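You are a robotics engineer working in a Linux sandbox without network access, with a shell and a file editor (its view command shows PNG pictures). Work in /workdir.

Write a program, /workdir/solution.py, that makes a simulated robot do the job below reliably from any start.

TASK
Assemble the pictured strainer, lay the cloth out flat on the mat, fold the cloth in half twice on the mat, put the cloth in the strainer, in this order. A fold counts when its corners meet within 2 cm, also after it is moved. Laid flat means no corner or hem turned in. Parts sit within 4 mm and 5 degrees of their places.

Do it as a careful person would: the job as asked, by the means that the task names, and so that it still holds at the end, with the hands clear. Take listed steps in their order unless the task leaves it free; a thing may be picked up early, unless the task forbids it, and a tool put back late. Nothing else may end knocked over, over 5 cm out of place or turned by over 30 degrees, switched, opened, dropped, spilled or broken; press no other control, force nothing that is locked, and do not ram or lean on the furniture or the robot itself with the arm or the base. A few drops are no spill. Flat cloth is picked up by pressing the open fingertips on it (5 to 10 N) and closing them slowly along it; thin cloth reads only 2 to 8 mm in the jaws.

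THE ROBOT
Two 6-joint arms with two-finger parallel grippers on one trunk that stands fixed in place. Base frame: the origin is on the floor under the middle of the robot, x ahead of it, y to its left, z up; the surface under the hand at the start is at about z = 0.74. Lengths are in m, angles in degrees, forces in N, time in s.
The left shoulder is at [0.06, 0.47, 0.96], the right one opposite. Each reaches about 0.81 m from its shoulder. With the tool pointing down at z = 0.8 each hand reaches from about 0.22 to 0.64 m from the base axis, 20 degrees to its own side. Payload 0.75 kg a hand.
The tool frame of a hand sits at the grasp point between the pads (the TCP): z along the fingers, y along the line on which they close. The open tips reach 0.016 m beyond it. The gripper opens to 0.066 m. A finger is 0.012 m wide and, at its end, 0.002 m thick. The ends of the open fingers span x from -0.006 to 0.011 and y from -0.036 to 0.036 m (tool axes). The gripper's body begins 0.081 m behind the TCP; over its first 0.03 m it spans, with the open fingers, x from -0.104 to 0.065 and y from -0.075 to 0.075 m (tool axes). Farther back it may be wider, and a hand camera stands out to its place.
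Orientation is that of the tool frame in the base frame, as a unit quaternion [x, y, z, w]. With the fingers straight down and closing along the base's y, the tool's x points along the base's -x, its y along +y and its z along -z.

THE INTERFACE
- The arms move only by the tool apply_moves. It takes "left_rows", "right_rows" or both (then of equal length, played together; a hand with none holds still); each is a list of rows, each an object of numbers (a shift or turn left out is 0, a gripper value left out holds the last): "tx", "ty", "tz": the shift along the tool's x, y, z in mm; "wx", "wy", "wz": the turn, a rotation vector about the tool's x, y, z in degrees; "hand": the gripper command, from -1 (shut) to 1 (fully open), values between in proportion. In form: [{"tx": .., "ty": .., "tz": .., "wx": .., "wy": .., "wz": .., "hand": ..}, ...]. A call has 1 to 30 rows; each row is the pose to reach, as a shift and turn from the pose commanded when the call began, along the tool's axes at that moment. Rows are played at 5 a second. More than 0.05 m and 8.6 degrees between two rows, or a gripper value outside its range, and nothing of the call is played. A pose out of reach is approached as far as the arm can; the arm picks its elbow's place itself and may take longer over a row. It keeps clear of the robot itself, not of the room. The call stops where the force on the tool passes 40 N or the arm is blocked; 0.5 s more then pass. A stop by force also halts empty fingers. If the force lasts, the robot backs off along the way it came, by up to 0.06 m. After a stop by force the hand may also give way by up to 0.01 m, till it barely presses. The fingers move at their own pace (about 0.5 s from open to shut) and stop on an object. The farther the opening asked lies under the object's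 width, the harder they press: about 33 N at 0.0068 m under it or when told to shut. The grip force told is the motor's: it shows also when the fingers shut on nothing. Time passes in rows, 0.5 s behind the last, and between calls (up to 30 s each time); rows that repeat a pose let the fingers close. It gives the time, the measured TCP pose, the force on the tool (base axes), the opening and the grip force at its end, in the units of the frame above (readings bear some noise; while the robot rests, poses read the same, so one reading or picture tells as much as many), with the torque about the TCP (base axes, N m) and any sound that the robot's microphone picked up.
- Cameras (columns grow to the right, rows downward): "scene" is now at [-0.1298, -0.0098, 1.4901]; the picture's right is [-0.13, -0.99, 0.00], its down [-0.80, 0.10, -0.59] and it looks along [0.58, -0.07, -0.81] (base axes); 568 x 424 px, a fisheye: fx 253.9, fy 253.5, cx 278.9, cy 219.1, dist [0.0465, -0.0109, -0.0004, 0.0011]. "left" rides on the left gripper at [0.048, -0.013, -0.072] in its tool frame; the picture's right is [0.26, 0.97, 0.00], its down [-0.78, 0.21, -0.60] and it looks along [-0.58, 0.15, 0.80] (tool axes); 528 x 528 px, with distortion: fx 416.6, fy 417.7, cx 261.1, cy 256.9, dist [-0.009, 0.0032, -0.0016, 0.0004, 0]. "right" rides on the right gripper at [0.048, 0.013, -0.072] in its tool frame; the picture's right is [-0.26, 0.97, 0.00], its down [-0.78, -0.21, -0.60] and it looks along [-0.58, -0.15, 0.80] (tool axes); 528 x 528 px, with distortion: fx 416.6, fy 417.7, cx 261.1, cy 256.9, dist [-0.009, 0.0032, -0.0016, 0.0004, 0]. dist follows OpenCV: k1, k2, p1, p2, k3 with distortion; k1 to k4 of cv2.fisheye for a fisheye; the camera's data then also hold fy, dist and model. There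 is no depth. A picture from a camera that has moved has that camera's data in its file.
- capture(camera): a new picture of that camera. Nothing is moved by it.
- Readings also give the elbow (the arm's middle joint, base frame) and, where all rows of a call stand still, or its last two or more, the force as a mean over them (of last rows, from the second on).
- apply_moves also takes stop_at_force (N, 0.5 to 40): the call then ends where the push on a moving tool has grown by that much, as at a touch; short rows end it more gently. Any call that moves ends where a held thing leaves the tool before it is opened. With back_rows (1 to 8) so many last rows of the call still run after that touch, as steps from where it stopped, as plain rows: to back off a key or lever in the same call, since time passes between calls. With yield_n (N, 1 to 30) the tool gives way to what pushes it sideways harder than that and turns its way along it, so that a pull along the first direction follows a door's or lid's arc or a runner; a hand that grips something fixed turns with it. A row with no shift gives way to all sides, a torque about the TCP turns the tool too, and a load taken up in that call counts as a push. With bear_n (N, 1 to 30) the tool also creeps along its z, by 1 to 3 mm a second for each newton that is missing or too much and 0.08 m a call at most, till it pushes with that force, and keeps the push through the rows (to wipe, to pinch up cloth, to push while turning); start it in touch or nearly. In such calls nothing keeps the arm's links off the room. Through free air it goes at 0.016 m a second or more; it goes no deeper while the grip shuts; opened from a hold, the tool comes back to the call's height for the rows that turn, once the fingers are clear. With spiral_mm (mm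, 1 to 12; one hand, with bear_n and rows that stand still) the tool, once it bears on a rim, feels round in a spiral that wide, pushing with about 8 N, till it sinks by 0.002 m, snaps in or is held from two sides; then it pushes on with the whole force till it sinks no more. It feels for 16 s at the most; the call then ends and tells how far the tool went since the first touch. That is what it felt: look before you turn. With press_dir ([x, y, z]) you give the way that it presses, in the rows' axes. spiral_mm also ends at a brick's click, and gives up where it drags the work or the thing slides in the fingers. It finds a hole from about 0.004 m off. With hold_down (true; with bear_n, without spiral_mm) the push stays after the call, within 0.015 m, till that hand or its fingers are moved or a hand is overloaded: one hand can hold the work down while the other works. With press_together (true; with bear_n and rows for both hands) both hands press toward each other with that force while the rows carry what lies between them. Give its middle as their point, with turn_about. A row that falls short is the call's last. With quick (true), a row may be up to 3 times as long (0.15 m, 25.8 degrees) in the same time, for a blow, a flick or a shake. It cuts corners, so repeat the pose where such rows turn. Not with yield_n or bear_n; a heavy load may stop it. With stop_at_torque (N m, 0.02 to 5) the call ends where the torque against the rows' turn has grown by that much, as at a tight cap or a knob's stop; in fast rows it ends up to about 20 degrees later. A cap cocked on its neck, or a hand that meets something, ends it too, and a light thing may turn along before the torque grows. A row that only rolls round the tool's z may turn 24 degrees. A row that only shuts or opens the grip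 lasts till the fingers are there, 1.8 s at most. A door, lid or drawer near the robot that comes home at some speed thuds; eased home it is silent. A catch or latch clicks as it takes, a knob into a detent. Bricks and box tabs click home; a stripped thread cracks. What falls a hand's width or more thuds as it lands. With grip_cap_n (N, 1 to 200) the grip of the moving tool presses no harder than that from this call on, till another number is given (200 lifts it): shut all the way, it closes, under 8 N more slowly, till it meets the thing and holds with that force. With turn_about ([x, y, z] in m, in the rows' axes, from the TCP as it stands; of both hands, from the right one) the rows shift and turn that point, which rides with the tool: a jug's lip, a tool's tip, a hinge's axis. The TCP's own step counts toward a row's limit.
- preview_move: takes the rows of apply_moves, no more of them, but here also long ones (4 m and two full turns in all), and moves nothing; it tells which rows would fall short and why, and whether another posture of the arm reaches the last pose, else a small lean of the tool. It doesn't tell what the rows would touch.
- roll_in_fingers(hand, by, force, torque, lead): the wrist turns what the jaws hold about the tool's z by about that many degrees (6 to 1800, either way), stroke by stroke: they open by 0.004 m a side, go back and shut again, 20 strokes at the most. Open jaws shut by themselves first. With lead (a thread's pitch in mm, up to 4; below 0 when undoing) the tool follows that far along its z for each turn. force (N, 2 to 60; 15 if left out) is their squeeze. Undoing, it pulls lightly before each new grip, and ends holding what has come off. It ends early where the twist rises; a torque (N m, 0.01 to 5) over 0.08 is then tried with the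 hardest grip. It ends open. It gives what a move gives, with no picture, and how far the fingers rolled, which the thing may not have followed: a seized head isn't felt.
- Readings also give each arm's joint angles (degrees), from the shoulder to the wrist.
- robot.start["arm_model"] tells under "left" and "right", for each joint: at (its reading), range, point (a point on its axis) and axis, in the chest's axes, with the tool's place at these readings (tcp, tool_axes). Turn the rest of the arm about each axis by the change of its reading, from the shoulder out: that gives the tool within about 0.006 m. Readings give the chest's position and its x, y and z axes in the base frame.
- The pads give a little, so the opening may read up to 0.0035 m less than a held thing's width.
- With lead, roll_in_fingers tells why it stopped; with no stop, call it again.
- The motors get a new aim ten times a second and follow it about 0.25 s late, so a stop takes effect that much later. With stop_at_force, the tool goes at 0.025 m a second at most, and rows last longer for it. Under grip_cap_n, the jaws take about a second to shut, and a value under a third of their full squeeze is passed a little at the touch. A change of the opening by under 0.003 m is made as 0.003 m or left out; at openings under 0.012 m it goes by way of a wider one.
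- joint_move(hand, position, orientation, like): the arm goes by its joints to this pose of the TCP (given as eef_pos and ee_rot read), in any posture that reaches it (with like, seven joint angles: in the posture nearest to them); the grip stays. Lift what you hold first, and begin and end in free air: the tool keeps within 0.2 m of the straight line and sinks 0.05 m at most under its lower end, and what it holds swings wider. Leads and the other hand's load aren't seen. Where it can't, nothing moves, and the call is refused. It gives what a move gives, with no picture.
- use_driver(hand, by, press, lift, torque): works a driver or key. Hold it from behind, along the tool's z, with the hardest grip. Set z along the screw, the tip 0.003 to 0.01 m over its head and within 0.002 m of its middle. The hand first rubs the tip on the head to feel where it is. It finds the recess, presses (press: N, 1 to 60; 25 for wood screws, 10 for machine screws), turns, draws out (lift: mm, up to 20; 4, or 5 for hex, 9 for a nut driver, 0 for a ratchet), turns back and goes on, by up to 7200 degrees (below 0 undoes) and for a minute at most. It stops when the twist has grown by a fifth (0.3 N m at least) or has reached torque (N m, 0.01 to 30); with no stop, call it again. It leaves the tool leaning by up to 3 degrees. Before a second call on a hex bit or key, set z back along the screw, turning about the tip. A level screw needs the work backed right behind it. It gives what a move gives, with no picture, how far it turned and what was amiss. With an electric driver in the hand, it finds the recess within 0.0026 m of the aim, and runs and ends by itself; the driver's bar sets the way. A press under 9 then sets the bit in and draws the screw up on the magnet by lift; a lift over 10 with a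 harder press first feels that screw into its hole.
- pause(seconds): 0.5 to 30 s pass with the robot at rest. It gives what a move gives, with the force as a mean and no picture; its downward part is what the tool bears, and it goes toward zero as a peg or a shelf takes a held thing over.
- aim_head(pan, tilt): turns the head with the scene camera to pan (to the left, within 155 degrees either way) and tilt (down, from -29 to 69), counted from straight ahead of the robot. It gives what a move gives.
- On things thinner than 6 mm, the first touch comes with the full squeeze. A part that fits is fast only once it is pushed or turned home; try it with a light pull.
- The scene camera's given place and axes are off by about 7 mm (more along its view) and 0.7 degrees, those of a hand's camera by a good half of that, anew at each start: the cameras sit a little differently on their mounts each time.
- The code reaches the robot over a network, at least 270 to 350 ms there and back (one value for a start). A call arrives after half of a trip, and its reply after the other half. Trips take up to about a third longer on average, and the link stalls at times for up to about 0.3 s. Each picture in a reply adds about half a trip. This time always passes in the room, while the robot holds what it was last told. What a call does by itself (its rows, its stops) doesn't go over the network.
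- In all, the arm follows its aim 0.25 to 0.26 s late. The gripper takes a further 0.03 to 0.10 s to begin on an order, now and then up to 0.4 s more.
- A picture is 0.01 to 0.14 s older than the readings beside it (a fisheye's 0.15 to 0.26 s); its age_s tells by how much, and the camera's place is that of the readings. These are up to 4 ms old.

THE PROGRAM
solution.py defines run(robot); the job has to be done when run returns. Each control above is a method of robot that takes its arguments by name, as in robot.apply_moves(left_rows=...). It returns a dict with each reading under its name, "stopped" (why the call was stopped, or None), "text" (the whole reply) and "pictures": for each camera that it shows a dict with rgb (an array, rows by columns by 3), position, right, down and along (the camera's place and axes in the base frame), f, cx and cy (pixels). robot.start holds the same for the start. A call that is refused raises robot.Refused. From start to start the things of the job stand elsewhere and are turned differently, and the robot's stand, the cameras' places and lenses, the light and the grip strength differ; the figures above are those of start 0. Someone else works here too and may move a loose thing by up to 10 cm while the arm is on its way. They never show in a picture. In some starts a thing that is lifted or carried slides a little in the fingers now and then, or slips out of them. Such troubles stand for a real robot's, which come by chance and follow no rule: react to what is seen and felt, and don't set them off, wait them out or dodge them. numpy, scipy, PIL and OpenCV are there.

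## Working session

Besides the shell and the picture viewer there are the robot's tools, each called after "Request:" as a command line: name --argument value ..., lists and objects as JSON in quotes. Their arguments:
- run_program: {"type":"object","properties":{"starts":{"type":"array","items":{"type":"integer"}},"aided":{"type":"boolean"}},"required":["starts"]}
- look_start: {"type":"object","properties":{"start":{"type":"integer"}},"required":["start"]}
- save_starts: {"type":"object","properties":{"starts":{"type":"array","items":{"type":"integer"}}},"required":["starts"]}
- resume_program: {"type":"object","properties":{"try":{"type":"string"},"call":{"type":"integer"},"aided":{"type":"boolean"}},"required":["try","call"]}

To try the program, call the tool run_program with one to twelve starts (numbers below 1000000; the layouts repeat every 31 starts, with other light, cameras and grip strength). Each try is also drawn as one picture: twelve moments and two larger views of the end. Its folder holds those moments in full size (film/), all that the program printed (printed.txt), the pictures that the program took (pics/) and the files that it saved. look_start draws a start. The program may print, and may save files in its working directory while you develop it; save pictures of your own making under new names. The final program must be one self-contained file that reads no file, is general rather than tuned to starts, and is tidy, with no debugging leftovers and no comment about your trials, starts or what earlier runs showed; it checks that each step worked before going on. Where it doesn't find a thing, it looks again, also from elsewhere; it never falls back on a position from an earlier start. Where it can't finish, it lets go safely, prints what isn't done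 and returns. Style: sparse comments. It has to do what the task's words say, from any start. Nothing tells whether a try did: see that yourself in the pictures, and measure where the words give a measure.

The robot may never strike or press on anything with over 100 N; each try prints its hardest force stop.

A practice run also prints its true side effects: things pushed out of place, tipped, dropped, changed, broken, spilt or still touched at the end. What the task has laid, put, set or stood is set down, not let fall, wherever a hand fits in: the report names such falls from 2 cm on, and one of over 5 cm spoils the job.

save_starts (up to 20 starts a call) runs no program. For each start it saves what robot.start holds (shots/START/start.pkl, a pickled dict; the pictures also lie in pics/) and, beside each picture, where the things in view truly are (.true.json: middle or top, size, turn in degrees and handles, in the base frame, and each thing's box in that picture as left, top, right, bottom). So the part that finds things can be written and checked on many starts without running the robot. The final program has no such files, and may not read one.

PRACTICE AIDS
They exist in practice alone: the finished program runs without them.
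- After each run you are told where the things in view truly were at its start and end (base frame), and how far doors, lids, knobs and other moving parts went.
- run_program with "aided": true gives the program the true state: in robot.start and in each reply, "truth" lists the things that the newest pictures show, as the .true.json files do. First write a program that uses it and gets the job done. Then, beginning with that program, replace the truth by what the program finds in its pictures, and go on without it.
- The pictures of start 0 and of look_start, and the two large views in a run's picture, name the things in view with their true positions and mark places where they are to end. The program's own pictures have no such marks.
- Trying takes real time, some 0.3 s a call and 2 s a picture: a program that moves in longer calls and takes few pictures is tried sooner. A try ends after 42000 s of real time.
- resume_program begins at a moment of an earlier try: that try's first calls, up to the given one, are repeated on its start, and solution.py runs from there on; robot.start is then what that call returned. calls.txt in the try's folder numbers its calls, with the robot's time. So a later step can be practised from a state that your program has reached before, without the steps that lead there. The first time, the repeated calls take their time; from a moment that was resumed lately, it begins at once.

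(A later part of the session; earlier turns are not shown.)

```bash
cd /workdir && cat exp/two.py | head -90; cat exp/p1.py; sed -n 1,70p exp/e11.py
```

```text
def probe(work, tag, arm):
    dbg_cloth(tag, work, DBG['pairs']); dbg(dbg_widths(work), [mm(tips(a.tool()) - [0, 0, MAT_TOP]) for a in work.rig.arms])
    work.rig.look(arm)


def fold_again(self, sight):
    rig, style = self.rig, VARIANT['two']
    quad = sight.quad()
    hem, crease = (quad[0] + quad[1]) / 2, (quad[2] + quad[3]) / 2
    across = unit(crease - hem)
    far, near = rig.arms[::self.side]
    closing = heading(across) + 90
    self.folded = at([0.39, self.middle[1] + 0.02 if self.side > 0 else 0.0], MAT_TOP)
    pinches = {far: Pinch(crease - across * 0.017, closing, 0.06 if style == 'A' else 0.04),
               near: Pinch(hem + across * (0.009 if style == 'A' else 0.014), closing, 0.066, edge=1, gap=0.026, lean=42)}
    self.tilt[near] = 42
    try:
        hold = dict(A=(0.03, 0.033), B=(0.02, 0.053), D=(0.02, 0.02))[style]
        extra = hold[1] - hold[0]
        swing = wrap(90 - heading(pinches[rig.left].spot - pinches[rig.right].spot))
        path = self.over_edge(self.folded + AWAY * (SIDE / 4 - hold[0]) + UP * 0.009, SIDE / 2 - hold[0], 0.075)
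        if style == 'D':
            cost, poses = self.choose(pinches)
        else:
            middle = np.mean([pinch.spot for pinch in pinches.values()], 0)
            lifts = [middle + UP * (0.025 + extra), *np.linspace(at(middle, path[0][2]), path[0], 4)]
            shares = np.array([0, 0, 1 / 3, 2 / 3] + [1] * len(path))
            routes = {arm: [p + spin(swing * s) @ (pinch.spot - middle) for p, s in zip(lifts + path[1:], shares)] for arm, pinch in pinches.items()}
            routes[near] = [p - UP * extra for p in routes[near][:-1]] + [routes[near][-1] - AWAY * extra]
            turns = dict.fromkeys(pinches, swing * shares)
            cost, poses = self.choose(pinches, routes, turns)
        dbg('two', style, cost)
        if poses is None:
            raise Failed('no plan')
        DBG['pairs'] = dbg_pairs(self, (hem + crease) / 2, closing)
        dbg_cloth('before', self, DBG['pairs'])
        if not self.pinch(pinches, poses, tries=1):
            return False
        probe(self, 'pass1', near)
        push, risen = {near: -PRESS * UP}, 0

        def close(begin, end, rise):
            shares = np.linspace(0, 1, 4)[1:]
            T = far.tool(far.goal)
            low = shifted(poses[far], UP * rise)
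            rig.play({near: [near.goal] * 3, far: [far.reach(nudged(T, difference(low, T) * s), far.goal, 0) for s in shares]},
                     {near: begin + (end - begin) * shares}, push)

        if style == 'A':
            close(0.026, 0, 0)
        elif style == 'B':
            rig.move(near, shifted(poses[near], UP * 0.006))
            rig.grip([near], 0.066)
            rig.move(near, shifted(poses[near], -UP * 0.001), step=0.004)
            rig.play({near: [near.goal] * 2}, None, {near: np.outer([0.5, 1], -PRESS * UP)})
            close(0.066, 0.026, 0.02)
            probe(self, 'pass2', near)
            close(0.026, 0, 0.033)
        else:
            close(0.026, 0.014, 0.006)
            probe(self, 'seeded', near)
            rig.move(near, shifted(poses[near], UP * 0.006), width=0.022)
            self.carry({far: [tips(poses[far]) + UP * 0.03]}, step=0.012)
            probe(self, 'raised', near)
            rig.move(near, shifted(poses[near], UP * 0.02 - across * 0.03), shifted(poses[near], UP * 0.13 - across * 0.03), width=0.04)
            rig.holding.remove(near)
            self.tilt[near] = 0
            rig.park(near)
            spot = pinches[far].spot
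            path = self.over_edge(self.folded + AWAY * 0.07 + UP * 0.009, 0.175, 0.13)
            self.carry({far: [spot + UP * 0.06 - across * 0.01, spot + UP * 0.13 - across * 0.04, at(spot - across * 0.06, path[0][2])]}, step=0.018)
            dbg_cloth('hung', self, DBG['pairs']); rig.look()
            self.carry({far: [path[0]]}, {far: np.array([swing])}, step=0.018)
            rig.rest(0.8)
            dbg_cloth('lifted', self, DBG['pairs']); dbg(dbg_widths(self)); rig.look()
            return self.lay({far: path[1:]}, AWAY, 'sweep')
        probe(self, 'gathered', near)
        if not self.carry(part(routes, 0, 2), step=0.018):
            return False
        probe(self, 'hung', near)
        if not self.carry(part(routes, 2, 5), part(turns, 2, 5), step=0.018):
            return False
        rig.rest(0.8)
        dbg_cloth('lifted', self, DBG['pairs']); dbg(dbg_widths(self)); rig.look()
        if not self.carry(part(routes, 5), step=0.018, lean=np.cross(-AWAY, UP) * VARIANT['two_lean']):
            return False
        probe(self, 'laid', near)
        self.release(AWAY, opening=0.018, sweep=0.028, lift=0.005)


def run(robot):
    import re
    rig, mat, sieve = restore(robot)
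    rig.park()
    def P(arm, p, lean, skew, roll):
        R = spin(-arm.side * skew) @ tool_down(0, lean, -90 * arm.side) @ turn([0, 0, -arm.side * np.radians(roll)])
        return pose(p - R[:, 2] * TIP, R)
    for arm, y in ((rig.left, 0.06), (rig.right, -0.05)):
        rig.park()
        rig.go({arm: P(arm, np.array([0.26, y, 0.88]), 45, 20, 0)})
        for lean, skew, roll, z in [*itertools.product((45,), (10, 20, 30), (-10, 0, 15, 30), (0.735,)), *itertools.product((35, 50), (15,), (0, 15), (0.735,)), *itertools.product((45,), (10,), (0,), (0.75, 0.765, 0.78, 0.8))]:
            xs = 0.25 - 0.003 * np.arange(24)
            q, rows = arm.goal, []
            for x in xs:
                q = arm.solve(P(arm, np.array([x, y, z]), lean, skew, roll), q)
                rows.append(rig.row(arm, q, 0.066))
            r = robot.preview_move(**{arm.name + '_rows': rows})
            first = re.search(r'row (\d+)', r['text'])
            x = xs[int(first[1]) - 1] if first and 'short' in r['text'] else 0
            c = apply(P(arm, np.array([x, y, z]), lean, skew, roll), HAND_CORNERS)
            dbg(arm.name, lean, skew, roll, z, 'first short', x, 'corner', c[c[:, 0].argmin()], 'body' in r['text'])


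def clear_sieve(rig, mat):
    work = Assembly(rig, mat)
    for _ in range(2):
        t = truth('strain sieve')[0]
        sieve = pose(at(apply(mat, np.array(t['top']) - truth('mat')[0]['top']), TABLE), spin(wrap(t['yaw'], 90)))
        held = work.take_sieve(rig.left, sieve, 180)
        if held is not None:
            place = pose([0.37, 0.545, TABLE], sieve[:3, :3])
            rig.move(rig.left, *(T @ inverse(held) for T in (shifted(sieve, UP * 0.01), shifted(place, UP * 0.01), place)), step=0.03)
            work.let_go(rig.left, 0.026)
            return
        rig.look(rig.left)


def cloth_trials(robot, rig, mat, sieve, s, limit):
    work = Laundry(rig, mat, sieve)
    sight = None
    DBG.update(limit=limit, hems=s)

    def attempt(step, *a):
        if DBG['t'] > limit + 300:
            raise Overtime
        try:
            done = step(sight, *a)
        except Failed as e:
            dbg('TROUBLE', e); done = False
        if rig.holding:
            work.put_down()
        return done

    def report(tag, done, radius):
        sight = work.find(work.folded, radius if done else 0.19)
        q, sides, stray = sight.rectangle()
        dbg_cloth(tag, work, DBG['pairs'] or []); dbg('shape', done, sight.area, np.round(sides * 1000), stray)
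        return sight

    for t in range(6):
        k = s + 5 * t
        VARIANT.update(variant(k))
        dbg('VARIANT', s, t, VARIANT)
        sight = work.spread(sight)
        dbg_cloth('FLAT', work)
        for n in range(4):
            quad = sight.quad()
            lengths = norm(quad[:2] - quad[2:])
            if n and abs(lengths[0] - lengths[1]) < 0.006:
                break
            for corners in np.argsort(-lengths)[1 if n else 0:]:
                attempt(work.square_up, corners)
            sight = work.find(sight.middle)
            dbg_cloth('SQUARED', work); work.lies_flat(sight)
        done = attempt(work.fold_once)
        sight = report('FOLD1', done, 0.17)
        if done and sight.area < 0.62:
            done = attempt(work.fold_again)
            sight = report('FOLD2', done, 0.14)
            if done and sight.area < 0.36:
                for n in range(4):
                    c, quad = true_corners(mat), sight.quad()
                    if norm(c[:, None] - c[None]).max() > 0.045 or not done:
                        break
                    corner = np.argmin(norm(quad - c.mean(0)))
                    work.folded = at([0.41, mat[1, 3] - 0.03], MAT_TOP)
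                    DBG['zed'][2] = rig.right
                    for style in ('across', 'pleat')[::-1 if n % 2 else 1]:
                        VARIANT.update(stow=style, way=-135 if n % 2 else -45, inset=(0.025, 0.02)[(k + n // 2) % 2])
                        t0 = DBG['t']
                        done = attempt(work.stow, work.folded, corner)
```

```bash
cd /workdir && for r in 026 027; do for d in runs/${r}_start*; do echo "== $d"; grep -h "Z before\|Z hung\|Z released\|Z S before\|Z S hung\|Z S released\|\] stow \|VARIANT" $d/dbg.txt | sed -E 's/^\[[^]]*\] //; s/h-tip.*most/most/; s/VARIANT.*(zopen[^,]*).*(zslide[^,]*).*/V \1 \2/; s/stow \[.*\]/stow/; s/, /,/g' | cut -c1-110 | head -14; done; done | head -190
```

```text
== runs/026_start0
VARIANT 0 0 {'hem': 0,'hem_release': 'low','near': 1,'margin': 0.002,'two_opening': 0.044,'hem_opening': 0.04,
stow
VARIANT 0 1 {'hem': 0,'hem_release': 'low','near': 1,'margin': 0.002,'two_opening': 0.044,'hem_opening': 0.04,
== runs/026_start10
VARIANT 10 0 {'hem': 0,'hem_release': 'low','near': 1,'margin': 0.002,'two_opening': 0.044,'hem_opening': 0.04
VARIANT 10 1 {'hem': 0,'hem_release': 'low','near': 1,'margin': 0.002,'two_opening': 0.044,'hem_opening': 0.04
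== runs/026_start11
VARIANT 11 0 {'hem': 0,'hem_release': 'low','near': 1,'margin': 0.002,'two_opening': 0.044,'hem_opening': 0.04
stow
VARIANT 11 1 {'hem': 0,'hem_release': 'low','near': 1,'margin': 0.002,'two_opening': 0.044,'hem_opening': 0.04
== runs/026_start2
VARIANT 2 0 {'hem': 0,'hem_release': 'low','near': 1,'margin': 0.002,'two_opening': 0.044,'hem_opening': 0.04,
== runs/026_start3
VARIANT 3 0 {'hem': 0,'hem_release': 'low','near': 1,'margin': 0.002,'two_opening': 0.044,'hem_opening': 0.04,
VARIANT 3 1 {'hem': 0,'hem_release': 'low','near': 1,'margin': 0.002,'two_opening': 0.044,'hem_opening': 0.04,
== runs/026_start4
VARIANT 4 0 {'hem': 0,'hem_release': 'low','near': 1,'margin': 0.002,'two_opening': 0.044,'hem_opening': 0.04,
stow
VARIANT 4 1 {'hem': 0,'hem_release': 'low','near': 1,'margin': 0.002,'two_opening': 0.044,'hem_opening': 0.04,
== runs/026_start6
VARIANT 6 0 {'hem': 0,'hem_release': 'low','near': 1,'margin': 0.002,'two_opening': 0.044,'hem_opening': 0.04,
== runs/026_start7
VARIANT 7 0 {'hem': 0,'hem_release': 'low','near': 1,'margin': 0.002,'two_opening': 0.044,'hem_opening': 0.04,
stow
VARIANT 7 1 {'hem': 0,'hem_release': 'low','near': 1,'margin': 0.002,'two_opening': 0.044,'hem_opening': 0.04,
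== runs/026_start8
VARIANT 8 0 {'hem': 0,'hem_release': 'low','near': 1,'margin': 0.002,'two_opening': 0.044,'hem_opening': 0.04,
stow
VARIANT 8 1 {'hem': 0,'hem_release': 'low','near': 1,'margin': 0.002,'two_opening': 0.044,'hem_opening': 0.04,
== runs/026_start9
VARIANT 9 0 {'hem': 0,'hem_release': 'low','near': 1,'margin': 0.002,'two_opening': 0.044,'hem_opening': 0.04,
stow
VARIANT 9 1 {'hem': 0,'hem_release': 'low','near': 1,'margin': 0.002,'two_opening': 0.044,'hem_opening': 0.04,
== runs/027_start0
V zopen': 0.044 zslide': False
Z before held [0,-7,2] free [5,-9,14] h-f [-6,269,-3] most 277 [65.8,66.0]
Z hung held [-2,-3,0] free [17,-4,1] h-f [2,-26,246] most 248 [2.9,3.6]
Z released held [1,-3,2] free [0,-11,-10] h-f [10,-22,2] most 31 [45.8,45.8]
stow fence
Z S before held [1,-3,2] free [0,-11,-10] h-f [10,-22,2] most 31 [65.8,65.8]
Z S hung held [1,-3,1] free [4,13,-12] h-f [20,-15,-2] most 30 [65.8,4.7]
Z S released held [1,-4,0] free [5,17,-13] h-f [16,-28,-6] most 41 [65.8,59.8]
V zopen': 0.044 zslide': True
== runs/027_start1
V zopen': 0.044 zslide': True
Z before held [2,-5,12] free [0,-5,2] h-f [6,-270,5] most 275 [65.9,65.9]
Z hung held [-5,-9,26] free [5,-12,3] h-f [-3,-12,258] most 273 [2.6,2.6]
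Z released held [-11,-2,20] free [2,-1,-2] h-f [22,-18,10] most 34 [46.2,45.9]
stow pleat
Z S before held [-11,-2,20] free [2,-1,-2] h-f [22,-18,10] most 34 [65.9,65.9]
Z S hung held [9,-2,22] free [-7,-1,-10] h-f [16,4,31] most 52 [65.9,4.8]
Z S released held [1,-3,20] free [4,-4,-1] h-f [18,-12,20] most 38 [65.9,59.9]
stow hem
V zopen': 0.036 zslide': False
== runs/027_start10
V zopen': 0.036 zslide': True
== runs/027_start11
V zopen': 0.036 zslide': True
== runs/027_start3
V zopen': 0.036 zslide': False
Z before held [2,-2,1] free [0,-2,15] h-f [5,269,-9] most 271 [65.3,65.5]
V zopen': 0.044 zslide': True
== runs/027_start4
V zopen': 0.044 zslide': True
Z before held [2,7,13] free [1,5,4] h-f [3,-275,2] most 281 [65.9,65.8]
Z hung held [-2,-6,21] free [17,16,14] h-f [-4,17,270] most 287 [2.4,3.8]
Z released held [3,-1,16] free [12,34,0] h-f [16,13,11] most 42 [45.8,45.9]
V zopen': 0.044 zslide': False
== runs/027_start5
V zopen': 0.044 zslide': True
Z before held [-4,-11,0] free [-1,-6,12] h-f [3,272,-2] most 281 [65.9,65.9]
Z hung held [-2,5,24] free [24,-14,3] h-f [4,-8,258] most 272 [3.8,2.9]
Z released held [-19,3,13] free [6,-14,-3] h-f [10,6,7] most 23 [45.8,45.8]
stow pleat
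Z S before held [-19,3,13] free [6,-14,-3] h-f [10,6,7] most 23 [65.9,65.9]
Z S hung held [-14,-22,30] free [-17,-75,-172] h-f [15,11,112] most 216 [65.9,4.2]
Z S released held [-13,-7,17] free [68,-58,5] h-f [-22,8,7] most 89 [65.9,60.2]
V zopen': 0.036 zslide': True
== runs/027_start7
V zopen': 0.036 zslide': True
Z before held [1,6,1] free [4,4,12] h-f [3,273,-4] most 278 [66.0,65.9]
Z hung held [59,-124,43] free [-3,-21,16] h-f [-38,30,232] most 264 [3.2,2.0]
Z released held [-78,-140,-13] free [14,-32,0] h-f [46,32,6] most 160 [46.2,45.9]
V zopen': 0.044 zslide': False
== runs/027_start8
V zopen': 0.044 zslide': True
Z before held [-1,4,2] free [1,4,2] h-f [0,274,2] most 278 [65.9,65.9]
Z hung held [23,-109,62] free [1,-27,17] h-f [-27,33,224] most 265 [3.8,2.2]
Z released held [-56,-83,-1] free [22,-35,1] h-f [65,13,1] most 110 [46.2,45.6]
V zopen': 0.044 zslide': True
== runs/027_start9
V zopen': 0.044 zslide': False
Z before held [-2,-10,5] free [7,2,10] h-f [-142,-233,-2] most 280 [66.0,65.7]
Z hung held [3,-2,-20] free [19,7,0] h-f [-6,-3,261] most 271 [3.0,3.9]
Z released held [4,-19,-8] free [0,4,-6] h-f [7,-7,17] most 26 [45.9,46.2]
stow pleat
Z S before held [4,-19,-8] free [0,4,-6] h-f [7,-7,17] most 26 [66.0,66.0]
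Z S hung held [-7,-8,13] free [13,12,-12] h-f [-3,-12,22] most 43 [66.0,4.5]
Z S released held [1,-14,13] free [-2,22,-2] h-f [-4,2,8] most 22 [66.0,60.3]
stow hem
Z S before held [1,-14,13] free [-2,22,-2] h-f [-4,2,8] most 22 [66.0,66.0]
Z S hung held [-11,-3,-20] free [-1,2,-20] h-f [0,4,29] most 49 [66.0,3.9]
Z S released held [-7,-12,5] free [5,6,-7] h-f [0,17,6] most 26 [66.0,55.5]
stow across
Z S before held [-7,-12,5] free [5,6,-7] h-f [0,17,6] most 26 [66.0,66.0]
```

```bash
cd /workdir && for r in 036 037 038 039; do python3 sumr.py $r | grep "==\|fold_again\|pat\|lift_into\|fold_once" | sed -E 's#^[0-9]+/([0-9]+)s/p[0-9]+#\1#; s/ => p[0-9]+//; s/ in sieve.*//' | cut -c1-170; done
```

```text
== runs/036_start1
760 fold_once P1.9/2.2 held[0,1,2] free[-2,4,3] z[7,10,3,1] most 277 F1[278 138 286 139]6
854 fold_again STOP:stopped in row 1 (left hand): th clamp[3.0,7.8] held[5,8,-11] free[5,0,3] z[3,6,15,26] most 25 F1[139 145 147 139]20
922 pat P0.0 held[4,-8,-11] free[4,0,1] z[2,3,8,19] most 19 F2[140 146 148 138]20 AGAIN => p87 0.27 a0.28
1409 fold_once P2.2/2.2 held[-3,4,-1] free[0,1,3] z[1,4,3,4] most 278 F1[279 139 281 138]6
== runs/036_start2
644 fold_once P2.2/2.2 held[-1,5,10] free[0,6,8] z[1,9,11,1] most 276 F1[278 139 278 138]5
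740 fold_again STOP:stopped in row 1 (left hand): th clamp[2.9,2.5] held[-1,22,-13] free[6,-1,8] z[1,9,11,24] most 32 F1[140 144 142 137]11
805 pat P0.0 held[-3,6,-12] free[4,-1,3] z[1,4,6,18] most 20 F2[141 142 141 137]6 F2[141 142 141 137]6
867 lift_into_sieve clamp[65.5,4.0] held[3,-10,-12] free[-21,12,-1] z[67,66,67,79] most 35 F2[129 126 144 144]5
== runs/036_start3
882 fold_once P2.1/2.1 held[-1,-3,5] free[-1,-12,3] z[4,7,10,5] most 279 F1[279 138 275 140]5
978 fold_again STOP:stopped in row 1 (right hand): t clamp[3.0,2.9] held[6,18,-11] free[-12,2,0] z[3,3,19,30] most 30 F1[139 137 143 134]11
1045 pat P0.0 held[3,6,-11] free[-8,4,0] z[1,1,9,20] most 20 F2[138 137 142 139]12 F2[138 137 142 139]12
1112 lift_into_sieve STOP:stopped in row 1 (right hand): t clamp[65.7,3.3] held[-4,-2,-13] free[8,-71,-3] z[62,59,59,72] most 72 F2[232 86 139 263]116
== runs/036_start5
748 fold_once P2.2/2.2 held[2,1,2] free[-4,-5,2] z[1,3,6,4] most 278 F1[275 138 276 137]5
843 fold_again STOP:stopped in row 1 (right hand): t STOP:stopped in row 1 (right hand): t clamp[2.9,2.9] held[4,10,-17] free[-4,2,2] z[1,3,10,27] most 31 F1[137 145 138 
922 pat P0.0 held[6,-8,-9] free[-4,2,3] z[1,4,8,17] most 18 F2[138 149 139 138]6 F2[138 149 139 138]6
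997 lift_into_sieve STOP:stopped in row 1 (right hand): t clamp[65.6,3.8] held[-3,14,-4] free[-52,-27,0] z[59,59,62,66] most 62 F2[168 98 151 137]15
== runs/036_start6
1011 fold_once P2.2/2.1 held[2,0,2] free[-4,-3,8] z[1,9,7,5] most 275 F1[276 140 281 139]5
1107 fold_again STOP:stopped in row 1 (left hand): th STOP:stopped in row 1 (left hand): th clamp[4.0,2.5] held[3,12,-3] free[-1,4,3] z[1,4,19,22] most 21 F1[139 146 141 
1184 pat P0.0 held[3,7,-3] free[-2,4,1] z[1,2,18,21] most 20 F2[140 144 144 136]16 AGAIN => p101 0.27 a0.27
1448 fold_once P2.2/2.1 held[-1,-9,5] free[-17,-13,15] z[1,16,8,3] most 286 F1[279 142 280 141]17 AGAIN => p115 0.5 a0.54
== runs/036_start9
746 fold_once P2.1/2.4 held[-2,5,1] free[4,6,5] z[1,6,8,7] most 280 F1[274 138 290 140]8 AGAIN => p75 0.52 a0.54
1312 fold_once P2.4/2.1 held[-2,3,1] free[0,0,9] z[1,10,7,6] most 277 F1[274 138 288 137]9
1398 fold_again STOP:stopped in row 1 (left hand): th STOP:stopped in row 1 (left hand): th STOP:stopped in row 1 (left hand): th FALSE held[3,2,2] free[-1,0,8] z[2,10,2,
1471 fold_again STOP:stopped in row 1 (left hand): th STOP:stopped in row 1 (left hand): th STOP:stopped in row 1 (left hand): th FALSE held[2,1,1] free[-1,0,9] z[1,10,2,
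== runs/036_start11
618 fold_once P1.9/1.9 held[5,-14,0] free[-29,-25,11] z[6,17,1,1] most 290 F1[291 138 278 153]21 AGAIN => p64 0.54 a0.57
786 fold_once P1.9/2.1 held[-1,-3,4] free[0,1,2] z[8,10,5,1] most 276 F1[275 137 280 141]6
895 fold_again STOP:stopped in row 1 (left hand): th clamp[3.0,3.0] held[6,24,-12] free[1,0,3] z[6,9,9,21] most 32 F1[139 144 138 136]8
970 pat P0.0 held[3,7,-16] free[1,0,3] z[3,6,6,22] most 23 F2[139 143 138 134]7 F2[139 143 138 134]7
1044 lift_into_sieve clamp[65.9,0.0] FALSE held[-4,-3,-18] free[-2,2,3] z[-2,1,0,18] most 23 F2[138 140 138 142]7
1121 lift_into_sieve clamp[65.9,2.5] FALSE held[-5,-3,-16] free[-2,2,3] z[-3,0,1,17] most 21 F2[139 140 138 144]8
1195 lift_into_sieve clamp[65.9,3.4] held[-1,-2,-9] free[-4,-4,1] z[59,60,60,69] most 14 F2[135 117 142 135]5
== runs/036_start14
986 fold_once P2.2/7.7 held[-33,13,-2] free[7,6,11] z[4,15,1,3] most 281 F1[280 149 274 139]15 AGAIN => p85 0.52 a0.55
1253 fold_once P2.2/2.2 held[-3,-5,4] free[-24,-3,2] z[3,5,5,1] most 279 F1[272 138 277 145]7
== runs/037_start0
746 fold_once P2.1/2.1 held[-2,-2,11] free[-11,-3,11] z[9,20,12,1] most 278 F1[274 139 282 142]8
826 fold_again clamp[2.1,3.4] held[7,-25,-18] free[-2,-1,7] z[3,10,8,26] most 31 F1[137 134 145 142]10
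876 pat P0.0 held[4,-18,-21] free[-1,-1,4] z[2,6,5,26] most 27 F2[136 134 146 141]14 AGAIN => p83 0.27 a0.26 OVERTIME
== runs/037_start4
640 fold_once P2.0/2.1 held[2,0,3] free[-4,-2,8] z[8,16,12,9] most 276 F1[274 136 284 141]11
723 fold_again clamp[2.2,2.7] held[-3,-5,-6] free[-2,0,7] z[5,12,17,23] most 20 F1[139 144 135 138]4
785 pat P0.0 held[1,-2,-2] free[-2,-1,5] z[4,9,8,10] most 9 F2[141 142 141 138]3 F2[141 142 141 138]3
847 lift_into_sieve clamp[65.7,3.6] held[-1,-6,-1] free[-3,2,3] z[59,62,65,66] most 9 F2[132 112 134 143]10
== runs/037_start7
640 fold_once P2.1/2.1 held[2,2,1] free[-18,-9,20] z[1,21,2,1] most 275 F1[278 140 277 142]6
718 fold_again clamp[2.2,1.7] FALSE held[2,0,4] free[-13,15,20] z[1,21,1,-3] most 276 F1[135 279 137 280]3
786 fold_again clamp[0.0,2.6] FALSE held[0,0,6] free[-11,16,20] z[1,21,3,-3] most 272 F1[133 277 140 277]6
824 fold_again clamp[0.0,2.8] FALSE held[0,0,6] free[-12,16,20] z[1,21,3,-3] most 273 F1[136 279 139 280]4
864 fold_again clamp[2.1,2.7] held[1,-9,-2] free[-8,8,15] z[1,16,22,24] most 28 F1[137 136 141 145]5
916 pat P0.0 held[3,-7,-5] free[-5,3,10] z[1,11,14,19] most 21 F2[137 134 143 145]4 F2[137 134 143 145]4
982 lift_into_sieve clamp[65.9,1.8] FALSE held[-5,-4,-6] free[3,4,11] z[-3,8,10,16] most 24 F2[141 143 141 139]8
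1020 lift_into_sieve clamp[65.9,3.2] held[-2,-2,-7] free[-18,20,7] z[59,66,63,70] most 36 F2[134 103 147 139]14
== runs/037_start8
== runs/037_start10
== runs/037_start12
737 fold_once P1.9/2.4 held[1,7,13] free[-3,6,1] z[9,10,14,1] most 280 F1[273 140 290 141]6 AGAIN => p72 0.49 a0.54 OVERTIME
== runs/037_start13
888 fold_once P2.0/7.0 held[5,4,1] free[1,2,14] z[1,15,3,2] most 278 F1[278 136 284 143]9
974 fold_again clamp[2.5,2.8] held[2,-16,-8] free[3,-3,6] z[1,7,13,21] most 24 F1[140 139 143 139]4
1028 pat P0.0 held[1,-10,-7] free[3,-3,5] z[1,6,11,18] most 18 F2[140 139 143 139]4 F2[140 139 143 139]4
1092 lift_into_sieve clamp[66.1,3.9] held[-1,-3,-6] free[0,-7,1] z[59,60,62,68] most 15 F2[119 108 141 136]14
== runs/037_start15
576 fold_once P2.7/2.3 held[-9,-3,21] free[-1,-7,13] z[1,14,22,1] most 279 F1[274 137 284 137]8
657 fold_again clamp[2.3,0.0] FALSE held[-1,14,25] free[-7,1,14] z[1,15,22,-3] most 275 F1[134 281 135 276]5
726 fold_again clamp[2.3,0.0] FALSE held[-1,12,23] free[-7,1,13] z[2,15,20,-3] most 275 F1[136 280 135 280]6
766 fold_again clamp[2.7,0.0] FALSE held[0,13,23] free[-7,1,13] z[2,15,20,-3] most 275 F1[136 280 134 281]6
807 fold_again clamp[2.7,0.0] FALSE held[-2,12,23] free[-7,1,13] z[2,15,20,-3] most 276 F1[132 281 133 278]10
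848 fold_again clamp[2.3,2.3] held[-75,69,-14] free[-6,0,14] z[1,15,5,19] most 124
901 pat P0.0 held[-79,69,-14] free[-6,1,14] z[1,15,5,19] most 124 F2[139 137 131 142]5 F2[139 137 131 142]5
961 lift_into_sieve clamp[65.7,3.4] held[101,30,-2] free[0,6,14] z[59,73,74,76] most 137 F2[155 133 137 147]8
== runs/038_start1
== runs/038_start3
== runs/038_start5
== runs/038_start8
== runs/038_start10
== runs/038_start12
== runs/039_start1
== runs/039_start3
== runs/039_start12
```

```bash
cd /workdir && cat src/75_spread.py
```

```text
# ---------------------------------------------------------------- laying the cloth flat

AWAY = toward(0)
# Where the fingertips meet, along the hem and inward from a corner, and their opening.
HEM_GRIPS = [(0.014, 0.011, 0.032), (0.014, 0.016, 0.04)]
ONE_LAYER = 0.0033


def corner_pinch(corner, along, grip, straight=False):
    """A pinch across that hem of the corner which runs most nearly along the given way; also the hem's direction."""
    inset, depth, opening = grip
    side = np.sign(np.cross(along, corner.inward)[2]) or 1
    hem = along if straight else spin(-45 * side) @ corner.inward
    inward = spin(90 * side) @ hem
    return Pinch(corner.place + hem * inset + inward * depth, heading(inward), opening, slack=45, creep=0.006), hem


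def tip_pinch(corner, top_layer):
    """A pinch across the corner's tip; a narrow one takes only the top layer."""
    depth, opening = (0.02, 0.026) if top_layer else (0.015, 0.042)
    return Pinch(corner.place + corner.inward * depth, heading(corner.inward) + 90, opening, slack=45)


def second_pinches(sight, held, doubled):
    """Costs and pinches on a corner next to the held one or, unless the cloth lies doubled, on a hem by the farthest."""
    farthest = norm(sight.outline - held).max()
    for corner in sight.corners:
        distance = norm(corner.place - held)
        if doubled:
            if 0.17 < distance < 0.29:
                yield corner.doubt, tip_pinch(corner, True)
        elif distance > max(farthest - 0.015, SIDE):
            for hem in sight.legs(corner):
                length = min(norm(hem - corner.place), 0.11)
                spot = corner.place + unit(hem - corner.place) * max(length - 0.02, 0.02)
                inward = sight.inward(spot, 0.015)
                yield (corner.doubt + abs(corner.angle - 90) / 30 + 3 - 30 * length,
                       Pinch(spot + inward * 0.011, heading(inward), 0.032, slack=30, creep=0.006))
        elif distance > 0.19:
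            yield 2 * corner.doubt - 1, corner_pinch(corner, unit(held - corner.place), HEM_GRIPS[0])[0]


def is_square(sight, area, side, stray):
    """Whether the footprint is a square of at least that area and side, from which the outline strays no farther."""
    if sight.area < area:
        return False
    _, sides, strays = sight.rectangle()
    dbg('square?', sight.area, np.round(sides * 1000), strays)  # DBG
    return sides.min() > side and strays < stray


class Spreading(Handling):
    def __init__(self, rig, mat, sieve):
        super().__init__(rig, mat, sieve)
        # The flat cloth's place: on the mat, and as far as it allows in both arms' reach.
        self.place = self.middle + [-0.012, np.clip(-0.4 * self.middle[1], -0.02, 0.01), 0]
        self.aloft = at([0.45, self.place[1] + 0.015], 1.01)
        # Pinched corners stay curled up. Once the cloth has been turned over, the near ones curl down, as the folds need them.
        self.turned_over = False

    def over_edge(self, end, length, low):
        """A landing that draws the hanging cloth up over the table's near edge, which unrolls its hem."""
        marks = (0.02, length + 0.04), (-0.08, length + 0.025), (-0.08, low), (0.01, low)
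        return [at([self.middle[0] - MAT_HALF + x, end[1]], TABLE + z) for x, z in marks] + [end]

    def lay(self, routes, way, style, keep=()):
        """Follow the routes, which go that way and down to the mat, and let go there."""
        if not self.carry(routes, step=0.018, lean=np.cross(-way, UP) * style.lean):
            return False
        self.release(style, way, keep)
        return True

    def line(self, middle, width):
        return {arm: middle + [0, arm.side * width / 2, 0] for arm in self.rig.arms}

    def through(self, points):
        return self.carry({arm: [p] for arm, p in points.items()})

    def stretch(self, width):
        """Part the hands over the mat till the cloth just holds them back; returns how far apart they are then, or None if it is lost."""
        rig, lags = self.rig, []
        for wanted in np.arange(min(width, 0.39) - 0.012, 0.4, 0.012):
            if not self.through(self.line(self.aloft, wanted)):
                return None
            width = tips(rig.left.tool())[1] - tips(rig.right.tool())[1]
            lags.append(wanted - width)
            if len(lags) > 2 and lags[-1] > min(np.min(lags[1:]), 0.003) + 0.0045:
                break
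        dbg('stretched', width, dbg_widths(self)); dbg_cloth('taut', self)  # DBG
        return width - 0.002

    def laying_path(self, width, gathered):
        length = min(SIDE - gathered, SIDE ** 2 / (width + 0.025))
        end = self.place + [length - SIDE / 2, max(0, self.middle[1] - 0.145 + width / 2 - self.place[1]), 0.008]
        return self.over_edge(end, length, length - 0.035)

    def lay_out(self, width, gathered, style, keep=()):
        """Lay the cloth that hangs between the hands down."""
        if width is None:
            return False
        first, *path = [self.line(p, width) for p in self.laying_path(width, gathered)]
        if not self.through(first):
            return False
        self.rig.rest(0.8)
        dbg_cloth('curtain', self); dbg(dbg_widths(self))  # DBG
        return self.lay({arm: [points[arm] for points in path] for arm in self.rig.arms}, AWAY, style, keep)

    # ------------------------------------------------------------ from a heap

    def take_corner(self, corners, top_layer):
        """Pinch the first corner in reach, with the left hand if it gets there. Returns the arm that holds it."""
        for arm, corner in itertools.product(self.rig.arms, corners):
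            pinches = {arm: tip_pinch(corner, top_layer)}
            cost, poses = self.choose(pinches)
            if cost < 8:
                dbg('CORNER', arm.name, corner.place, corner.doubt, 'off', dbg_off(self, corner.place), cost, top_layer)  # DBG
                return arm if self.pinch(pinches, poses, tries=2, most=ONE_LAYER if top_layer else FULL_OPEN) else None
        raise Failed('no corner of the cloth is in reach')

    def hang(self, arm, point, roll):
        """Lift the held cloth clear of the table and bring it to point, with the wrist at that angle."""
        T = arm.tool(arm.goal)
        here, inward = tips(T), unit(at(point - tips(T), 0))
        swing = arm.bearing(point) + roll - arm.bearing(here) - wrap(heading(-upright(T)[1][:, 0]) - arm.bearing(here))
        self.rig.park(self.rig.other(arm))
        route = [here + inward * 0.03 + UP * 0.11, at(here + inward * 0.11, 1.09), point]
        return self.carry({arm: route}, {arm: np.array([0, 0.6, 1]) * swing})

    def trail(self):
        """The left hand hangs the cloth over the mat and draws it down along it. Returns the sight of it."""
        rig, start = self.rig, np.array([0.42, min(self.middle[1], -0.01), 1.13])
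        if self.hang(rig.left, start, -30):
            rig.rest(1)
            if self.carry({rig.left: [start + [0, 0.02, -0.04], at(start + [0, 0.36, 0], MAT_TOP + 0.02)]}, step=0.02):
                return self.look(start + [-0.02, 0.1, 0], 0.17)

    def take_second(self, sight, doubled):
        """The right hand pinches the likeliest of the second pinches that it reaches."""
        rig = self.rig
        dbg_cloth('kite', self); dbg('area', sight.area)  # DBG
        for cost, pinch in sorted(second_pinches(sight, self.held_at()[rig.left], doubled), key=lambda option: option[0]):
            dbg('tip', cost, pinch.spot[:2], 'off', dbg_off(self, pinch.spot), norm(pinch.spot - self.held_at()[rig.left]))  # DBG
            poses = self.choose({rig.right: pinch})[1]
            if poses:
                return self.pinch({rig.right: pinch}, poses, tries=2 + doubled, most=ONE_LAYER if doubled else FULL_OPEN)
        return False

    def take_up(self):
        """Lift the cloth with both hands and stretch it in front of the robot; returns how far apart they are, or None."""
        points = self.held_at()
        apart = points[self.rig.left] - points[self.rig.right]
        width = min(norm(apart) - 0.01, 0.39)
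        routes = {arm: [points[arm] + UP * 0.05, p] for arm, p in self.line(self.aloft, width - 0.012).items()}
        return self.stretch(width) if self.carry(routes, dict.fromkeys(routes, [0, wrap(90 - heading(apart))])) else None

    def open_out(self, corners, top_layer):
        """Hang the cloth from a corner, take it with the other hand as well, and lay it out.

        While it comes down doubled, the left hand holds on and the right one changes to a corner next to the held one.
        """
        rig, arm = self.rig, self.take_corner(corners, top_layer)
        if arm is rig.right:
            return (self.hang(arm, np.array([0.36, self.middle[1] - 0.06, 1.1]), 0)
                    and self.carry({arm: [at([0.34, 0.13], MAT_TOP + 0.02)]}, step=0.02))
        sight = arm and self.trail()
        for doubled in (False, True, True):
            if not (sight and sight.found and self.take_second(sight, doubled) and self.lay_out(self.take_up(), 0.02, LOW, [rig.left])):
                return False
            sight = self.look(self.place - AWAY * 0.02, 0.17)
            if sight.area > 0.7:
                break
        self.release(LOW)
        return True

    # ------------------------------------------------------------ by two corners

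    def pair_job(self, sight, a, b, grip):
        """The cost of lifting the cloth by the corners a (left hand) and b and laying it on the mat, and a function that does so."""
        rig, along, straight = self.rig, unit(b.place - a.place), sight.off_hem(a, b) < 0.04
        (left, left_hem), (right, right_hem) = corner_pinch(a, along, grip, straight), corner_pinch(b, -along, grip, straight)
        pinches, middle, apart = {rig.left: left, rig.right: right}, (left.spot + right.spot) / 2, left.spot - right.spot
        swing, gathered = wrap(90 - heading(apart)), grip[1] + grip[2] / 2
        width = np.clip(norm(b.place - a.place), 0.262, 0.272) - 2 * grip[0] + 0.003
        inward = unit(sight.points.mean(0) - middle)
        near = (spin(swing) @ inward)[0] > 0
        path = self.laying_path(width, gathered)
        lifts = [middle + inward * 0.01 + UP * 0.04, at(middle + inward * 0.04, 0.87), at(middle * 0.6 + path[0] * 0.4, 0.96),
                 at(middle * 0.3 + path[0] * 0.7, 1.02)]
        shares = np.array([0, 0, 0.5] + [1] * (len(path) + 1))
        slack = max(min(norm(apart), width) - 0.017, 0.15)
        widths = [norm(apart) - 0.004] + [slack] * 3 + [width] * len(path)
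        routes = {arm: [p + spin(swing * s) @ unit(apart) * arm.side * w / 2 for p, s, w in zip(lifts + path, shares, widths)] for arm in rig.arms}
        turns = {arm: (swing + wrap(heading(-apart) - heading(hem))) * shares for arm, hem in zip(rig.arms, (left_hem, -right_hem))}
        cost, poses = self.choose(pinches, routes, turns)

        def job():
            self.turned_over = near and sight.area > 0.6
            return (self.pinch(pinches, poses) and self.carry(part(routes, 0, 1)) and self.carry(part(routes, 1, 4), part(turns, 1, 4))
                    and self.lay_out(width if straight else self.stretch(slack + 0.01), gathered, PLAIN if near else LOW))

        dbg('hem', cost, [dbg_off(self, c.place) for c in (a, b)], [dbg_ids(self, c.place)[0] for c in (a, b)], straight, 'near' if near else 'far')  # DBG
        return cost + abs(swing) / 60 + 3 * (not near), job

    def lay_by_corners(self, sight, pairs, grip):
        best = np.inf, None
        for doubt, a, b in pairs:
            for left, right in ((a, b), (b, a)):
                if doubt + 1 < best[0] and left.place[1] > right.place[1] - 0.08:
                    cost, job = self.pair_job(sight, left, right, grip)
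                    best = min(best, (doubt + cost / 3, job), key=lambda option: option[0])
        if best[1] is None:
            raise Failed('no two corners of the cloth are in reach')
        return best[1]()

    # ------------------------------------------------------------ truing

    def square_up(self, sight, diagonal):
        """Press the corners of a diagonal down, and stretch it if it is the shorter one."""
        quad = sight.quad()
        lengths = norm(quad[:2] - quad[2:])
        near, far = sight.rectangle()[0][[diagonal, diagonal + 2]]
        short = (lengths[1 - diagonal] - lengths[diagonal]) / 2
        pull, outward = short + 0.007 if short > 0.003 else 0, unit(near - far)
        dbg('diagonal', diagonal, short, pull)  # DBG
        strokes = [Pinch(near + outward * (pull - 0.016), heading(outward), 0, pull, slack=90, press=4),
                   Pinch(far + outward * 0.016, heading(-outward), 0, slack=90, press=5)]
        return self.smooth(dict(zip(self.rig.arms, strokes[::-1] if diagonal else strokes)), 0.008)

    def draw_on_mat(self, sight):
        """Draw the flat cloth to its place by the two corners that lead."""
        quad = sight.quad()
        middle = quad.mean(0)
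        leading = sorted(sorted(quad, key=lambda p: (middle - p) @ (self.place - middle))[:2], key=lambda p: -p[1])
        spots = {arm: p + unit(middle - p) * 0.05 for arm, p in zip(self.rig.arms, leading)}
        swing = -wrap(heading(quad[3] + quad[2] - quad[1] - quad[0]), 90)
        return self.draw(spots, np.linspace(middle, self.place, 4), np.linspace(0, swing, 4))

    def on_mat(self, sight):
        dbg('on mat', square_distance(self.mat, sight.quad()).max() - MAT_HALF)  # DBG
        return square_distance(self.mat, sight.quad()).max() < MAT_HALF + 0.006

    def true_up(self, sight):
        """Bring a cloth that lies nearly flat onto the mat, press its corners down and make it square. Returns the new sight."""
        pressed = False
        for _ in range(5):
            quad = sight.quad()
            lengths = norm(quad[:2] - quad[2:])
            if not self.on_mat(sight) and self.attempt(self.draw_on_mat, sight):
                pass
            elif pressed and np.ptp(lengths) < 0.006:
                break
            else:
                for diagonal in np.argsort(-lengths)[int(pressed):]:
                    self.attempt(self.square_up, sight, diagonal)
                pressed = True
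            sight = self.find(sight.middle)
            dbg_cloth('SQUARED', self)  # DBG
            if not is_square(sight, 0.97, 0.245, 0.022):
                break
        return sight

    def spread(self, sight, loose=None):
        """Lay the cloth flat on the mat, and return the sight of it. A folded cloth is first taken by the corner nearest to loose."""
        pair_tries = fruitless = truings = 0
        self.turned_over = False
        for rounds in range(24):
            dbg_cloth('STATE', self); dbg('area', sight.area)  # DBG
            if (self.turned_over or rounds > 15) and is_square(sight, 0.99, 0.25, 0.019):
                sight, ease, truings = self.true_up(sight), min(truings, 3) / 3, truings + 1
                if is_square(sight, 1.02 - 0.025 * ease, 0.262 - 0.006 * ease, 0.012 + 0.002 * ease) and self.on_mat(sight):
                    return sight
            pairs = [pair for pair in sight.pairs() if pair[0] < (9 if sight.area > 0.7 else 7)][:3]
            if loose is None and pairs and sight.area > 0.33 and abs(sight.middle[1]) < 0.25 and pair_tries < (8 if sight.area > 0.7 else 2):
                done = self.attempt(self.lay_by_corners, sight, pairs, HEM_GRIPS[pair_tries // 2 % 2])
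                pair_tries += 1 if done else 2
            else:
                skip = fruitless % max(1, min(3, len(sight.corners)))
                corners = sight.corners[skip:] + sight.corners[:skip] if loose is None else sorted(sight.corners, key=lambda c: norm(c.place - loose))
                done = self.attempt(self.open_out, corners, loose is not None)
                pair_tries, fruitless, loose, self.turned_over = 0, fruitless + 1, None, False
            sight = self.find(self.place if done else sight.middle)
            fruitless *= sight.area < 0.62
        raise Failed('the cloth could not be laid flat')
```

```bash
cd /workdir && for r in 036 037; do python3 sumr.py $r | grep "==\|\[z \|fold_once" | sed -E 's#^[0-9]+/([0-9]+)s/p[0-9]+#\1#; s/ => p[0-9]+//; s/ \([0-9.]+ .*\)//; s/ P[0-9./]+//g; s/ str[0-9.]+//; s/ F1.*//' | cut -c1-130; done | head -150
```

```text
== runs/036_start1
392 open_out Cl off4 kite0.42 a0.43 89@0.24 kite0.59 a0.55 19@0.19 str0.22 0.85 [z 12 1 9 1 s 272 230 231 255] a0.89 f[31 16 24 37
517 brush c3 0.86 [z 12 1 9 1 s 271 230 258 248] a0.91 f[27 17 25 25]
552 brush c0 0.86 [z 12 1 9 1 s 272 229 258 248] a0.91 f[28 16 24 23]
585 brush c2 0.86 [z 12 1 8 1 s 270 231 261 248] a0.92
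622 lay_by_corners 0.98 [z 1 1 12 7 s 276 266 268 271] a1.05
700 square_up D1 4>11 1.0 [z 1 1 12 4 s 277 270 270 275]
729 square_up D0 4>10 1.0 [z 1 1 9 4 s 276 272 271 275] FLAT
760 fold_once held[0,1,2] free[-2,4,3] z[7,10,3,1] most 277
1034 open_out Cl off5 kite0.49 a0.51 51@0.27 kite0.46 a0.44 22@0.22 str0.225 0.81 [z 1 5 15 24 s 274 223 241 184] a0.85 f[37 21 24
1171 brush c3 0.83 [z 1 5 15 1 s 274 221 247 235] a0.88 f[28 23 20 39]
1205 brush c0 0.83 [z 1 5 15 1 s 274 222 247 237] a0.88 f[24 19 20 41]
1238 brush c2 0.89 [z 1 6 8 13 s 274 223 267 228] a0.95 f[16 20 19 25]
1273 brush c1 0.89 [z 1 5 8 13 s 275 223 267 227] a0.95
1309 lay_by_corners 0.99 [z 1 3 16 9 s 272 264 270 271] a1.04
1380 square_up D1 3>10 1.0 [z 1 2 12 9 s 275 273 273 273] FLAT
1409 fold_once held[-3,4,-1] free[0,1,3] z[1,4,3,4] most 278
== runs/036_start2
359 open_out Cl off3 kite0.46 a0.45 86@0.23 27@0.29 13@0.17 kite0.46 a0.44 46@0.16 str0.168 0.94 [z 2 1 2 17 s 271 253 196 271] a1
510 brush c2 0.95 [z 2 1 1 16 s 271 252 196 271] a1.01
545 lay_by_corners 0.99 [z 5 4 13 13 s 270 267 257 263] a1.05
615 square_up D1 2>0 1.0 [z 3 5 10 10 s 271 272 261 268] FLAT
644 fold_once held[-1,5,10] free[0,6,8] z[1,9,11,1] most 276
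== runs/036_start3
573 lay_by_corners 0.78 [z 19 4 11 3 s 265 252 234 192] a0.83
639 lay_by_corners STOP:slip FALSE 0.81 [z 12 5 10 2 s 264 264 243 184] a0.86 f[109 14 15 102]
670 brush c0 0.82 [z 11 5 10 2 s 269 264 243 189] a0.88 f[93 14 12 87]
705 brush c3 0.82 [z 11 5 10 2 s 269 264 243 190] a0.88
738 lay_by_corners 0.97 [z 3 1 17 15 s 261 265 269 256] a1.04 f[26 6 15 10]
796 brush c0 0.97 [z 2 1 17 15 s 267 264 270 262] a1.05
852 square_up D1 1>0 0.98 [z 4 1 11 13 s 267 273 272 265] FLAT
882 fold_once held[-1,-3,5] free[-1,-12,3] z[4,7,10,5] most 279
1486 lay_by_corners 0.78 [z 4 2 3 13 s 234 142 249 246] a0.85 f[18 82 42 20] OVERTIME
== runs/036_start5
528 lay_by_corners 0.75 [z 3 4 6 5 s 236 270 192 193] a0.79
593 lay_by_corners 0.94 [z 1 1 32 14 s 269 256 251 256] a1.01
688 square_up D0 1>0 0.94 [z 1 1 13 13 s 271 262 266 257]
713 square_up D0 4>11 0.97 [z 1 1 8 13 s 274 273 274 258] FLAT
748 fold_once held[2,1,2] free[-4,-5,2] z[1,3,6,4] most 278
== runs/036_start6
634 lay_by_corners 0.81 [z -3 15 18 4 s 264 236 220 161] a0.87 f[31 28 21 64]
693 brush c3 0.84 [z -3 15 15 4 s 266 231 249 160] a0.90 f[29 30 21 54]
731 brush c1 0.84 [z -3 14 15 4 s 269 231 249 160] a0.90 f[30 27 20 51]
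766 brush c0 0.84 [z -3 14 16 4 s 267 232 249 161] a0.90 f[28 27 22 50]
800 brush c2 0.85 [z -3 14 17 4 s 268 240 251 161] a0.90
836 lay_by_corners 0.96 [z 4 4 1 12 s 272 267 262 256] a1.03 f[5 8 13 28]
887 brush c3 0.96 [z 4 5 1 13 s 271 267 265 267] a1.03
946 square_up D0 10>17 0.98 [z 3 4 1 13 s 274 273 270 269]
976 square_up D0 3>10 0.99 [z 3 4 1 13 s 274 274 271 269] FLAT
1011 fold_once held[2,0,2] free[-4,-3,8] z[1,9,7,5] most 275
1210 open_out Cl off6 kite0.41 a0.43 51@0.26 kite0.48 a0.49 19@0.22 str0.228 0.76 [z 6 1 33 12 s 270 225 232 235] a0.84
1342 lay_by_corners 0.96 [z 15 4 16 15 s 273 263 264 263] a1.03
1414 square_up D1 0>0 0.97 [z 13 4 7 11 s 274 270 273 268] FLAT
1448 fold_once held[-1,-9,5] free[-17,-13,15] z[1,16,8,3] most 286
1489 open_out Cl off2 kite0.41 a0.46 102@0.21 17@0.22 0.87 [z 1 3 25 31 s 277 230 253 220] a0.94 f[18 15 25 27] OVERTIME
== runs/036_start9
347 open_out Cl off2 kite0.35 a0.37 16@0.23 kite0.37 a0.39 10@0.16 str0.188 0.81 [z 9 10 10 1 s 269 270 227 227] a0.87 f[37 12 34 
502 brush c3 0.81 [z 9 9 8 1 s 270 271 236 207] a0.88 f[34 12 36 54]
540 brush c2 0.81 [z 9 9 8 1 s 270 271 236 207] a0.88 f[33 14 32 50]
576 brush c0 0.83 [z 9 10 8 2 s 270 271 241 204] a0.91
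609 lay_by_corners 0.95 [z 4 5 13 15 s 272 271 270 253] a1.03 f[14 5 12 18]
655 brush c3 0.96 [z 4 5 13 12 s 272 271 270 265] a1.03
716 square_up D1 5>12 0.98 [z 3 5 5 11 s 275 275 274 269] FLAT
746 fold_once held[-2,5,1] free[4,6,5] z[1,6,8,7] most 280
1215 lay_by_corners 0.96 [z 7 6 17 16 s 273 267 270 259] a1.05
1283 square_up D0 0>0 0.97 [z 6 6 14 14 s 274 272 272 268] FLAT
1312 fold_once held[-2,3,1] free[0,0,9] z[1,10,7,6] most 277
== runs/036_start11
332 open_out Cl off5 kite0.43 a0.42 43@0.27 kite0.63 a0.60 19@0.22 str0.221 0.85 [z 20 1 6 1 s 257 221 264 226] a0.91 f[49 23 26 2
496 brush c0 0.85 [z 19 1 6 1 s 266 221 264 234] a0.91 f[33 23 25 25]
532 brush c3 0.96 [z 19 1 1 8 s 265 274 266 262] a1.03
586 square_up D0 10>17 0.99 [z 18 1 1 7 s 266 275 273 269] FLAT
618 fold_once held[5,-14,0] free[-29,-25,11] z[6,17,1,1] most 290
689 lay_by_corners 0.97 [z 4 1 15 2 s 278 262 265 273] a1.06
755 square_up D0 1>0 0.98 [z 3 1 12 1 s 278 267 270 274] FLAT
786 fold_once held[-1,-3,4] free[0,1,2] z[8,10,5,1] most 276
== runs/036_start14
687 open_out Cl off1 kite0.36 a0.40 19@0.19 0.92 [z 8 6 18 26 s 269 252 262 247] a1.00 f[7 6 16 13]
781 brush c2 0.92 [z 8 6 15 26 s 269 268 263 247] a1.01
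838 square_up D0 4>11 0.96 [z 8 5 14 10 s 272 269 270 270]
863 lay_by_corners STOP:slip FALSE 0.92 [z 12 1 14 12 s 266 261 268 259] a1.00 f[18 10 14 10]
900 brush c0 0.93 [z 11 1 14 12 s 268 261 268 263] a1.01
957 square_up D0 4>11 0.97 [z 12 1 13 7 s 267 269 272 268] FLAT
986 fold_once held[-33,13,-2] free[7,6,11] z[4,15,1,3] most 281
1031 open_out Cl off1 kite0.48 a0.54 64@0.25 kite0.55 a0.52 20@0.21 str0.220 0.95 [z 4 2 18 20 s 274 264 253 264] a1.03
1195 square_up D1 6>13 0.98 [z 4 1 10 11 s 276 273 269 273]
1220 draw_on_mat 0.97 [z 4 1 10 12 s 274 272 270 272] FLAT
1253 fold_once held[-3,-5,4] free[-24,-3,2] z[3,5,5,1] most 279
== runs/037_start0
544 lay_by_corners 0.81 [z 1 1 8 8 s 272 176 272 231] a0.88
592 lay_by_corners 0.95 [z 1 5 1 15 s 274 271 272 254] a0.98
642 lay_by_corners 0.98 [z 1 4 13 16 s 275 267 274 259] a1.05
713 square_up D1 5>12 1.0 [z 1 1 10 16 s 276 272 276 264] FLAT
746 fold_once held[-2,-2,11] free[-11,-3,11] z[9,20,12,1] most 278
== runs/037_start4
336 open_out Cl off4 kite0.42 a0.42 33@0.27 kite0.47 a0.48 10@0.21 str0.217 kite0.39 a0.37 28@0.19 str0.195 0.82 [z 1 5 4 1 s 276 
514 lay_by_corners STOP:slip 0.98 [z 1 1 4 15 s 277 267 273 256] a1.05
584 square_up D1 2>0 0.99 [z 1 1 3 15 s 275 272 273 263]
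608 square_up D1 3>10 1.0 [z 1 1 3 13 s 276 273 274 270] FLAT
640 fold_once held[2,0,3] free[-4,-2,8] z[8,16,12,9] most 276
== runs/037_start7
381 open_out Cl off4 kite0.43 a0.45 24@0.24 kite0.55 a0.53 16@0.19 str0.200 0.83 [z 1 1 29 10 s 272 234 208 270] a0.88
535 lay_by_corners 0.98 [z 3 3 1 20 s 276 275 263 257] a1.04
615 square_up D1 3>10 1.0 [z 2 4 1 19 s 277 275 269 261] FLAT
640 fold_once held[2,2,1] free[-18,-9,20] z[1,21,2,1] most 275
== runs/037_start8
== runs/037_start10
== runs/037_start12
449 open_out Cl off63 kite0.26 a0.30 35@0.21 19@0.22 0.75 [z 2 1 6 3 s 155 275 233 105] a0.82
532 lay_by_corners 0.96 [z 1 1 5 13 s 273 260 270 266] a1.03
597 square_up D0 1>0 0.98 [z 1 1 1 10 s 276 263 272 270]
620 square_up D0 3>10 0.96 [z 1 1 1 10 s 275 264 273 272]
643 lay_by_corners 0.97 [z 1 6 18 9 s 276 257 271 261] a1.07
710 square_up D0 3>10 0.99 [z 1 4 12 6 s 277 269 274 271] FLAT
737 fold_once held[1,7,13] free[-3,6,1] z[9,10,14,1] most 280
== runs/037_start13
728 lay_by_corners 0.97 [z 11 9 9 1 s 268 268 269 272] a1.04
782 lay_by_corners 0.98 [z 8 2 1 15 s 272 276 270 265] a1.05
858 square_up D0 6>13 1.0 [z 8 2 1 10 s 275 276 276 273] FLAT
888 fold_once held[5,4,1] free[1,2,14] z[1,15,3,2] most 278
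== runs/037_start15
336 open_out Cl off4 kite0.29 a0.31 42@0.22 kite0.55 a0.51 18@0.19 str0.222 0.8 [z 3 1 20 1 s 273 253 246 191] a0.85
474 lay_by_corners 0.97 [z 3 11 15 14 s 274 260 270 261] a1.04
541 square_up D1 1>0 0.97 [z 3 12 14 13 s 274 264 272 270] FLAT
576 fold_once held[-9,-3,21] free[-1,-7,13] z[1,14,22,1] most 279
```

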